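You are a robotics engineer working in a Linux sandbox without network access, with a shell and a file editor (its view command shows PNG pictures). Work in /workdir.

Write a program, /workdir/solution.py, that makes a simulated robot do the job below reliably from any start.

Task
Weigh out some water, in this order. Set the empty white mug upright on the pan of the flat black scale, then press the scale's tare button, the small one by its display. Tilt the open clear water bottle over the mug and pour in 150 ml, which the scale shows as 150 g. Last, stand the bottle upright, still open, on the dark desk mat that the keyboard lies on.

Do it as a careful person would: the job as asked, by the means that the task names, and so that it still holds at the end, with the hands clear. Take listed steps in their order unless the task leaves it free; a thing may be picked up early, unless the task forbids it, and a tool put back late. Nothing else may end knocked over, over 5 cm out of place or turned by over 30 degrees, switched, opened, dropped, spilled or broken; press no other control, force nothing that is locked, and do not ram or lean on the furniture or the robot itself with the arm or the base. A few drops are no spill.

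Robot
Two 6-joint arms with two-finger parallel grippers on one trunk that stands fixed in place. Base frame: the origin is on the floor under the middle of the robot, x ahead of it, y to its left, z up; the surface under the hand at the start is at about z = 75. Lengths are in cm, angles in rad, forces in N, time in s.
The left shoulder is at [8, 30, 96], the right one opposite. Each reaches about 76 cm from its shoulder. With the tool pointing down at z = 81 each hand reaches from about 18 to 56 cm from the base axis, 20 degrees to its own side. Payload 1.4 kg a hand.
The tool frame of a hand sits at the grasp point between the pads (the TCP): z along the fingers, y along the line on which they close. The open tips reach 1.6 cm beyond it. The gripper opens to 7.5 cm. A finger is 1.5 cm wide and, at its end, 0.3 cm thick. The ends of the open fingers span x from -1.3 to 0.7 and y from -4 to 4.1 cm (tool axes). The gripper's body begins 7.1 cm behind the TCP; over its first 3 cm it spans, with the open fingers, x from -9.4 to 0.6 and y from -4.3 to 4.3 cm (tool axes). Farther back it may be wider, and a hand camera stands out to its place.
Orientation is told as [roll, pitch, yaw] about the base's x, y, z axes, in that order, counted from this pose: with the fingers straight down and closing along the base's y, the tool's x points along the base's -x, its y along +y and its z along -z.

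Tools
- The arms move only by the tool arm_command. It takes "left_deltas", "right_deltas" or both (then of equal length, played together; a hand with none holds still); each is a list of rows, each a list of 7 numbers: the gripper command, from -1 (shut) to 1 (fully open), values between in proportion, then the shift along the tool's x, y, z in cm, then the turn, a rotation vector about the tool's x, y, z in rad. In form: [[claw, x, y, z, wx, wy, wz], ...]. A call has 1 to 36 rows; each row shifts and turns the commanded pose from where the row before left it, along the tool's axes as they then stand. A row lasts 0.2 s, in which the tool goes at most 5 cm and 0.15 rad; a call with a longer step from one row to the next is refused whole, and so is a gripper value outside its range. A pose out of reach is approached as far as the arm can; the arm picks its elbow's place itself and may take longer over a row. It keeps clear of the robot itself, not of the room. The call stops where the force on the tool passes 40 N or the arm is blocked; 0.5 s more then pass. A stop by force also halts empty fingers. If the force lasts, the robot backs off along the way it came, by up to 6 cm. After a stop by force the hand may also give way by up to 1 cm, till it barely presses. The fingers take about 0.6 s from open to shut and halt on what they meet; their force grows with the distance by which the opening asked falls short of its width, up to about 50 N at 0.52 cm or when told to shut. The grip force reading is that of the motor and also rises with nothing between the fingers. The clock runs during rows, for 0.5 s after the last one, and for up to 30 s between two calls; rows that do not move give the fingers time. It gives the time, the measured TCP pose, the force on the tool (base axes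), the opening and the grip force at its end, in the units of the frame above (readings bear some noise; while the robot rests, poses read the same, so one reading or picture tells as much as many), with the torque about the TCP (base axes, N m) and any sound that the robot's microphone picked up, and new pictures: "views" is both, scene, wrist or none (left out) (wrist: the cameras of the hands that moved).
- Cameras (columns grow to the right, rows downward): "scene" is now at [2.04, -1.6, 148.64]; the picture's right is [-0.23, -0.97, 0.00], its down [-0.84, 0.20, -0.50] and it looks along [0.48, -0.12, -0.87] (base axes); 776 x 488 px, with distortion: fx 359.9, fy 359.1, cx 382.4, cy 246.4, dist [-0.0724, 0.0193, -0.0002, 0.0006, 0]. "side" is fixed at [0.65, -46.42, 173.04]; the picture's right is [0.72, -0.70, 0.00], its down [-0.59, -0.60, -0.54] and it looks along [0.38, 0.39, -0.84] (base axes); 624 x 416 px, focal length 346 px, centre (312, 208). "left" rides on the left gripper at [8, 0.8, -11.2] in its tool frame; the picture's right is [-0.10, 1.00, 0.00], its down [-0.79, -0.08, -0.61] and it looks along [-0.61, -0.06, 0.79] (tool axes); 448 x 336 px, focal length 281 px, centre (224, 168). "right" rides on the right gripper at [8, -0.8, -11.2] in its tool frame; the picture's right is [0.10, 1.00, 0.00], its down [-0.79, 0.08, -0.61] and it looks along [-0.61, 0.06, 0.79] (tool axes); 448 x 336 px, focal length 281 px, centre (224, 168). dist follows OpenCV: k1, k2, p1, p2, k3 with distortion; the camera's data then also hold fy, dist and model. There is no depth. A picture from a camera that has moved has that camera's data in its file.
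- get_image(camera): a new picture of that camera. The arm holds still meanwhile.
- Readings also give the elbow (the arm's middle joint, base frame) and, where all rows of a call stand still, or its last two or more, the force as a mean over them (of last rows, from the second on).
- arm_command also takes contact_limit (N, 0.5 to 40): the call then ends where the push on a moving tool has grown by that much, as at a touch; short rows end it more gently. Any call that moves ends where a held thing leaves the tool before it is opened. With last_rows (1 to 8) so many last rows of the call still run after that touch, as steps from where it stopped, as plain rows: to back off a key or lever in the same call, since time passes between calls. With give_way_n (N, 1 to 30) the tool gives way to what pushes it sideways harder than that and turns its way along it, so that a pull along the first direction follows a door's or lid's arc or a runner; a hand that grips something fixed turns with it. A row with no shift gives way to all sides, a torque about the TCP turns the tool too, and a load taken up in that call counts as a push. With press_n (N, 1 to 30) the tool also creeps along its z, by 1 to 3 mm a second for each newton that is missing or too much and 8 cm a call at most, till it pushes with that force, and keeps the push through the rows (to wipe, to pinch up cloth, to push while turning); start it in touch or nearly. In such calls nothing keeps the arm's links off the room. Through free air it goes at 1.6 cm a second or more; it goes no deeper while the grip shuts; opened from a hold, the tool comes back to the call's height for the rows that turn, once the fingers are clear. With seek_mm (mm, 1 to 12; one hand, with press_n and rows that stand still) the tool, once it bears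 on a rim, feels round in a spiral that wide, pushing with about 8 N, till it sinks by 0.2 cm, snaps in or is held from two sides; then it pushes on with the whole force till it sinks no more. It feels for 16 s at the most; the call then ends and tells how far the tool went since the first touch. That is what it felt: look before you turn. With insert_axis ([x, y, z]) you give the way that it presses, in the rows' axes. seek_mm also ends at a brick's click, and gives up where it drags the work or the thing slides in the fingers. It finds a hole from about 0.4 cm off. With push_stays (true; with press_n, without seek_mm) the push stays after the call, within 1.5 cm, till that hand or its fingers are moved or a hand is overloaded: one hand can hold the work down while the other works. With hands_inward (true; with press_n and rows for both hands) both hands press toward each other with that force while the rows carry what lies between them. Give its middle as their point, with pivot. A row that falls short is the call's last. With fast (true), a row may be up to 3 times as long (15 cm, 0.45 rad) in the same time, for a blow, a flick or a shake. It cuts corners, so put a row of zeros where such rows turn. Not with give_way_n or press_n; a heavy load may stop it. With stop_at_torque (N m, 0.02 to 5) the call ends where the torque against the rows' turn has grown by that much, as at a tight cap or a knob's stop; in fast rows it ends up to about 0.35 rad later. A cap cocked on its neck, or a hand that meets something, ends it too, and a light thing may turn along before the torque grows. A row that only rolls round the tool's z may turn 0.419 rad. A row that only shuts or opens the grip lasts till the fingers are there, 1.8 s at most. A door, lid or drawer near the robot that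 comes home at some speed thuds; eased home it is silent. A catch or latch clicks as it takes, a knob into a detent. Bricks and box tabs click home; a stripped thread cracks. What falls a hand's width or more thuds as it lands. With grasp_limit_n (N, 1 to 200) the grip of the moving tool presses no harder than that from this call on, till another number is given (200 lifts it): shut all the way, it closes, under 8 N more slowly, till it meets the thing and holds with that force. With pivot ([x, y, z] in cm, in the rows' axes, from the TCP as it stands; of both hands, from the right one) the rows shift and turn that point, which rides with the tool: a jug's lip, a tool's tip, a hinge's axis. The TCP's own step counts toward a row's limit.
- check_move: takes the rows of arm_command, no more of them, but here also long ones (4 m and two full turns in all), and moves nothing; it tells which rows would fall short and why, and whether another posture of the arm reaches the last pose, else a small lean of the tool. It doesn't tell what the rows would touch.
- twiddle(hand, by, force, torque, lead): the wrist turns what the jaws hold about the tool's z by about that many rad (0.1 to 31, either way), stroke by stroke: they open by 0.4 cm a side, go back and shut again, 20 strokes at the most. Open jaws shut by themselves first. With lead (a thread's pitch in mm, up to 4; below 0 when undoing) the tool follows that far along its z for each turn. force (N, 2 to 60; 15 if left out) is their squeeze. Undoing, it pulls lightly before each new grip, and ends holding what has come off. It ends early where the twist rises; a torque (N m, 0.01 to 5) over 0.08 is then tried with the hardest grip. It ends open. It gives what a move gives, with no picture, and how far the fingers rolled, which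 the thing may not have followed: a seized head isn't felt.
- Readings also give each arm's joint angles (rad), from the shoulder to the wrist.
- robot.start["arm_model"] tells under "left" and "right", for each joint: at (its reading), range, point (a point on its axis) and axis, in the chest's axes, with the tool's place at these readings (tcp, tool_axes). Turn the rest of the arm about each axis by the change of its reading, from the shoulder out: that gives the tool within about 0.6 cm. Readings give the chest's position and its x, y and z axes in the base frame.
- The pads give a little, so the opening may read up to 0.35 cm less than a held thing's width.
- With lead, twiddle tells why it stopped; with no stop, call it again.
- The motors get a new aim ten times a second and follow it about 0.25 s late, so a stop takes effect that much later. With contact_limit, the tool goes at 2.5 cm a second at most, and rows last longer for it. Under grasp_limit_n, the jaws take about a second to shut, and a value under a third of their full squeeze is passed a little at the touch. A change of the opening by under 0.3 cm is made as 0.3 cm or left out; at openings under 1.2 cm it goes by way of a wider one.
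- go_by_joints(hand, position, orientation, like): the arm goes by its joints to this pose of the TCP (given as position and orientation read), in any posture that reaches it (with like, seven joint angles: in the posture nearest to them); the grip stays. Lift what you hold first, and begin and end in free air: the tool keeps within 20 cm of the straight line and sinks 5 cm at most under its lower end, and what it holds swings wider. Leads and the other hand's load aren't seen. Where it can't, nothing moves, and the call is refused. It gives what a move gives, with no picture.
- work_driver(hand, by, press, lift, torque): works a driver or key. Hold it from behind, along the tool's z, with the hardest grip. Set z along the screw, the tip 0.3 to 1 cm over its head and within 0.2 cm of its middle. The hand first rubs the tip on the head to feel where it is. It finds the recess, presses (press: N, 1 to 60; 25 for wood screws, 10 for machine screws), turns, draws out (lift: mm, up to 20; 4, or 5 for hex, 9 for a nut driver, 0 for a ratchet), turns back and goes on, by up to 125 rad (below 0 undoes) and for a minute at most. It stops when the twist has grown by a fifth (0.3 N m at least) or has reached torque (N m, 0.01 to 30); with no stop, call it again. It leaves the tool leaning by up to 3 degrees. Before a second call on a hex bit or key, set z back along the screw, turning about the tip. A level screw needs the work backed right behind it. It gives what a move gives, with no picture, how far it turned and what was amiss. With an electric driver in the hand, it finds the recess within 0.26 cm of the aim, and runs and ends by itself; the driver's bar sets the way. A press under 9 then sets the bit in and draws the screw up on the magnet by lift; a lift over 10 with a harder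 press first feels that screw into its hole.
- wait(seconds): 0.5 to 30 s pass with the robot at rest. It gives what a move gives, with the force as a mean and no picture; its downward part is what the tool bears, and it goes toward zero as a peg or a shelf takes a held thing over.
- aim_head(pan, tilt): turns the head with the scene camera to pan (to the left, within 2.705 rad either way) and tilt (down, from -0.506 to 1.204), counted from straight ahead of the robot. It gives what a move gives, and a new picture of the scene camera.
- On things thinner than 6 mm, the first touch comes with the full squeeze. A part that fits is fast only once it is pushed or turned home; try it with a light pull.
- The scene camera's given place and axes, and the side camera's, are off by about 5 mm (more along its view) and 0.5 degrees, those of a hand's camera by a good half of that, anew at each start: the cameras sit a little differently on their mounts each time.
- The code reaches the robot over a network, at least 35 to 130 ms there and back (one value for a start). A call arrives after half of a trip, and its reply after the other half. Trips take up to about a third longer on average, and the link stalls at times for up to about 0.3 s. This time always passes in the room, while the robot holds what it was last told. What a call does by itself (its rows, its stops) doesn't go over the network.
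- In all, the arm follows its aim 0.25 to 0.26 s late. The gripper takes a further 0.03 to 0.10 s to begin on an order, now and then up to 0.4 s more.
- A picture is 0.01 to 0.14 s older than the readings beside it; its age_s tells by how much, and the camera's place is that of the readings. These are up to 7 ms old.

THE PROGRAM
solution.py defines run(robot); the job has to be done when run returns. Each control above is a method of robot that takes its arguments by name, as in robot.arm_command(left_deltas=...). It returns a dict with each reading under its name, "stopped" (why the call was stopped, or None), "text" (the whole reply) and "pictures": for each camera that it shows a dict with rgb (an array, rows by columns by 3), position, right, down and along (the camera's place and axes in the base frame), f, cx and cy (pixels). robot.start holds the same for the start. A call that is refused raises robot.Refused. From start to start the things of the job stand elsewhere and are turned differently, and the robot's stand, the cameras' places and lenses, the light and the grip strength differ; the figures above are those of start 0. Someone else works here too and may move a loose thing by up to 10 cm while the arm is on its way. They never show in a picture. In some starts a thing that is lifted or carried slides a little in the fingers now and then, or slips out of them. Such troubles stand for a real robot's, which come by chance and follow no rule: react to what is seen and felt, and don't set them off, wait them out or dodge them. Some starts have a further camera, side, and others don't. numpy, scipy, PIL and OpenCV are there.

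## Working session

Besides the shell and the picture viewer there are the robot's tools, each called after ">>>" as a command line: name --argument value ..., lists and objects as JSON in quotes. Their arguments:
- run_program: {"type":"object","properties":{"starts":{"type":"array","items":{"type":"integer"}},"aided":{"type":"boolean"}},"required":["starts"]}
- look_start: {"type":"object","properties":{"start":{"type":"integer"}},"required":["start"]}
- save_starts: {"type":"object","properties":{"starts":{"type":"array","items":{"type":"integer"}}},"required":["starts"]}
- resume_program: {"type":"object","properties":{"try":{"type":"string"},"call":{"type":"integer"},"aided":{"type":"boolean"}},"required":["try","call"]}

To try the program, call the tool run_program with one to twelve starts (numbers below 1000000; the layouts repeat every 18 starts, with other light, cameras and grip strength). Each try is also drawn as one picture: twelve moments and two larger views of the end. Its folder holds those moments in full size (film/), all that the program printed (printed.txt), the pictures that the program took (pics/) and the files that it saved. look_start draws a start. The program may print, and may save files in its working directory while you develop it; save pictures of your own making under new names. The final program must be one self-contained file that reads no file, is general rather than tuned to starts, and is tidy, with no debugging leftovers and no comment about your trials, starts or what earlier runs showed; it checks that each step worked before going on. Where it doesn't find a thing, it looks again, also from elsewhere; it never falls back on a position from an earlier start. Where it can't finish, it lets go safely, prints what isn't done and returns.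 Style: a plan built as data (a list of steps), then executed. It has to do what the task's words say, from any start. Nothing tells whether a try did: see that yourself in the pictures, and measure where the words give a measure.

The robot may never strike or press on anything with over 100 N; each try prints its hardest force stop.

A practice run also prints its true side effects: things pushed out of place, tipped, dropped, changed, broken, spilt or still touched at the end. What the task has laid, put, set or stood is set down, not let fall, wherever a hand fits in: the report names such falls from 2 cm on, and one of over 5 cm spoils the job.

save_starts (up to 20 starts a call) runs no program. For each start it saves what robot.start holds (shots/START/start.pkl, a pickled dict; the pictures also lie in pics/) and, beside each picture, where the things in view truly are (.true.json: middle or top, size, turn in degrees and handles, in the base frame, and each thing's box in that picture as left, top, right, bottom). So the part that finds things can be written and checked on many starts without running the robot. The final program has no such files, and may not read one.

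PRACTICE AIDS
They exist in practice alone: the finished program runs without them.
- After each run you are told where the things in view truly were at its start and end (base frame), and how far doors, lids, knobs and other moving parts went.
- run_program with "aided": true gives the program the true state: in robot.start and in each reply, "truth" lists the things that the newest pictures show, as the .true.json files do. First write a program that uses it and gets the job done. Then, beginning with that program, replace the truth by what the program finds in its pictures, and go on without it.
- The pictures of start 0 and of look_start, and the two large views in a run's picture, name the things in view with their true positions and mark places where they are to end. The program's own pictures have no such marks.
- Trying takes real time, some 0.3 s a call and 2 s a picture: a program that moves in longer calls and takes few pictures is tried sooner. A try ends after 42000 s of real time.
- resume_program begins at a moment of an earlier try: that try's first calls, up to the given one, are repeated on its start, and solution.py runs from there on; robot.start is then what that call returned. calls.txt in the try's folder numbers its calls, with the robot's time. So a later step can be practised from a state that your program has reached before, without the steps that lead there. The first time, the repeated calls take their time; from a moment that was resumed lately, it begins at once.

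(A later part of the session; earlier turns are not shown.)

View /workdir/dev/m1.png

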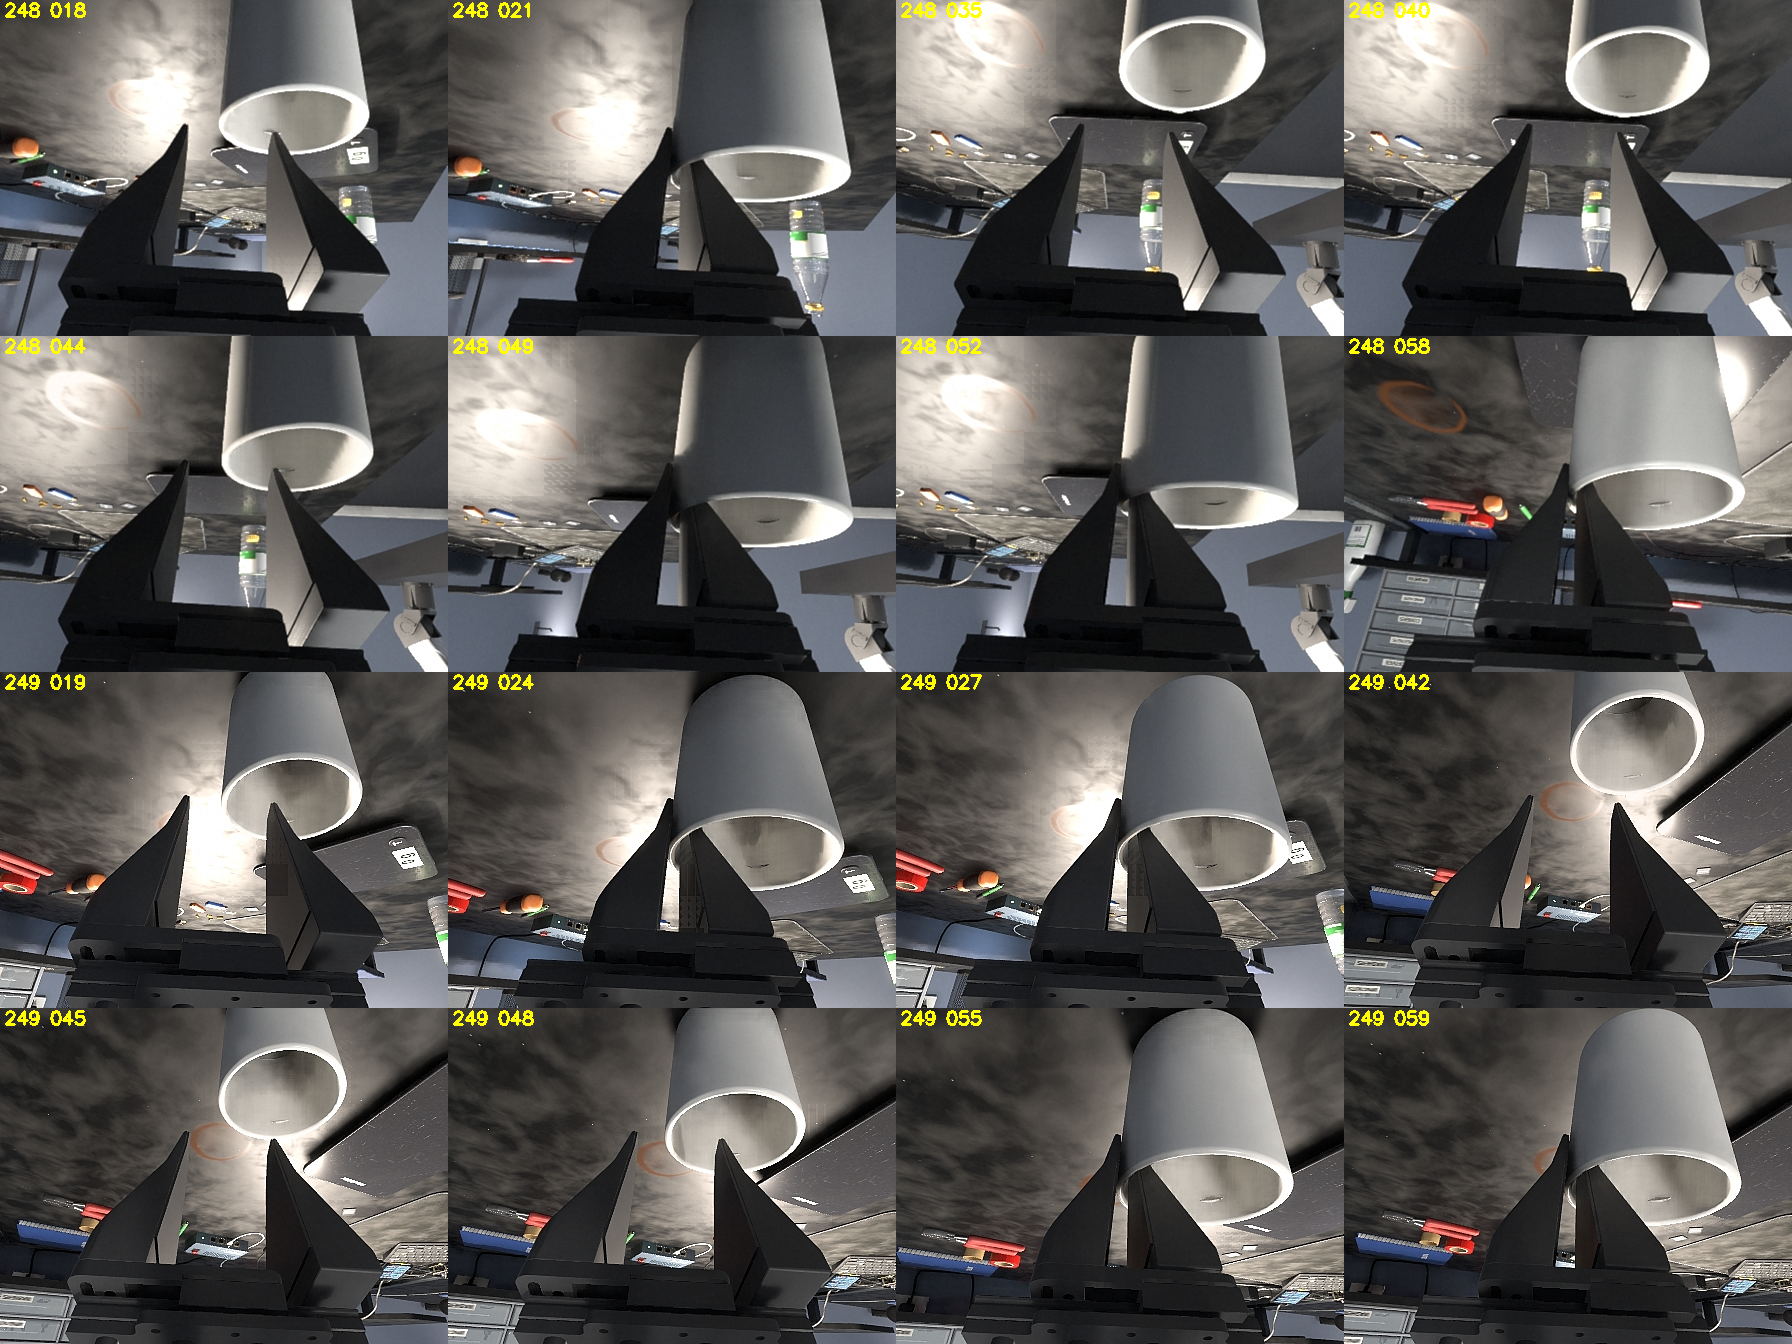

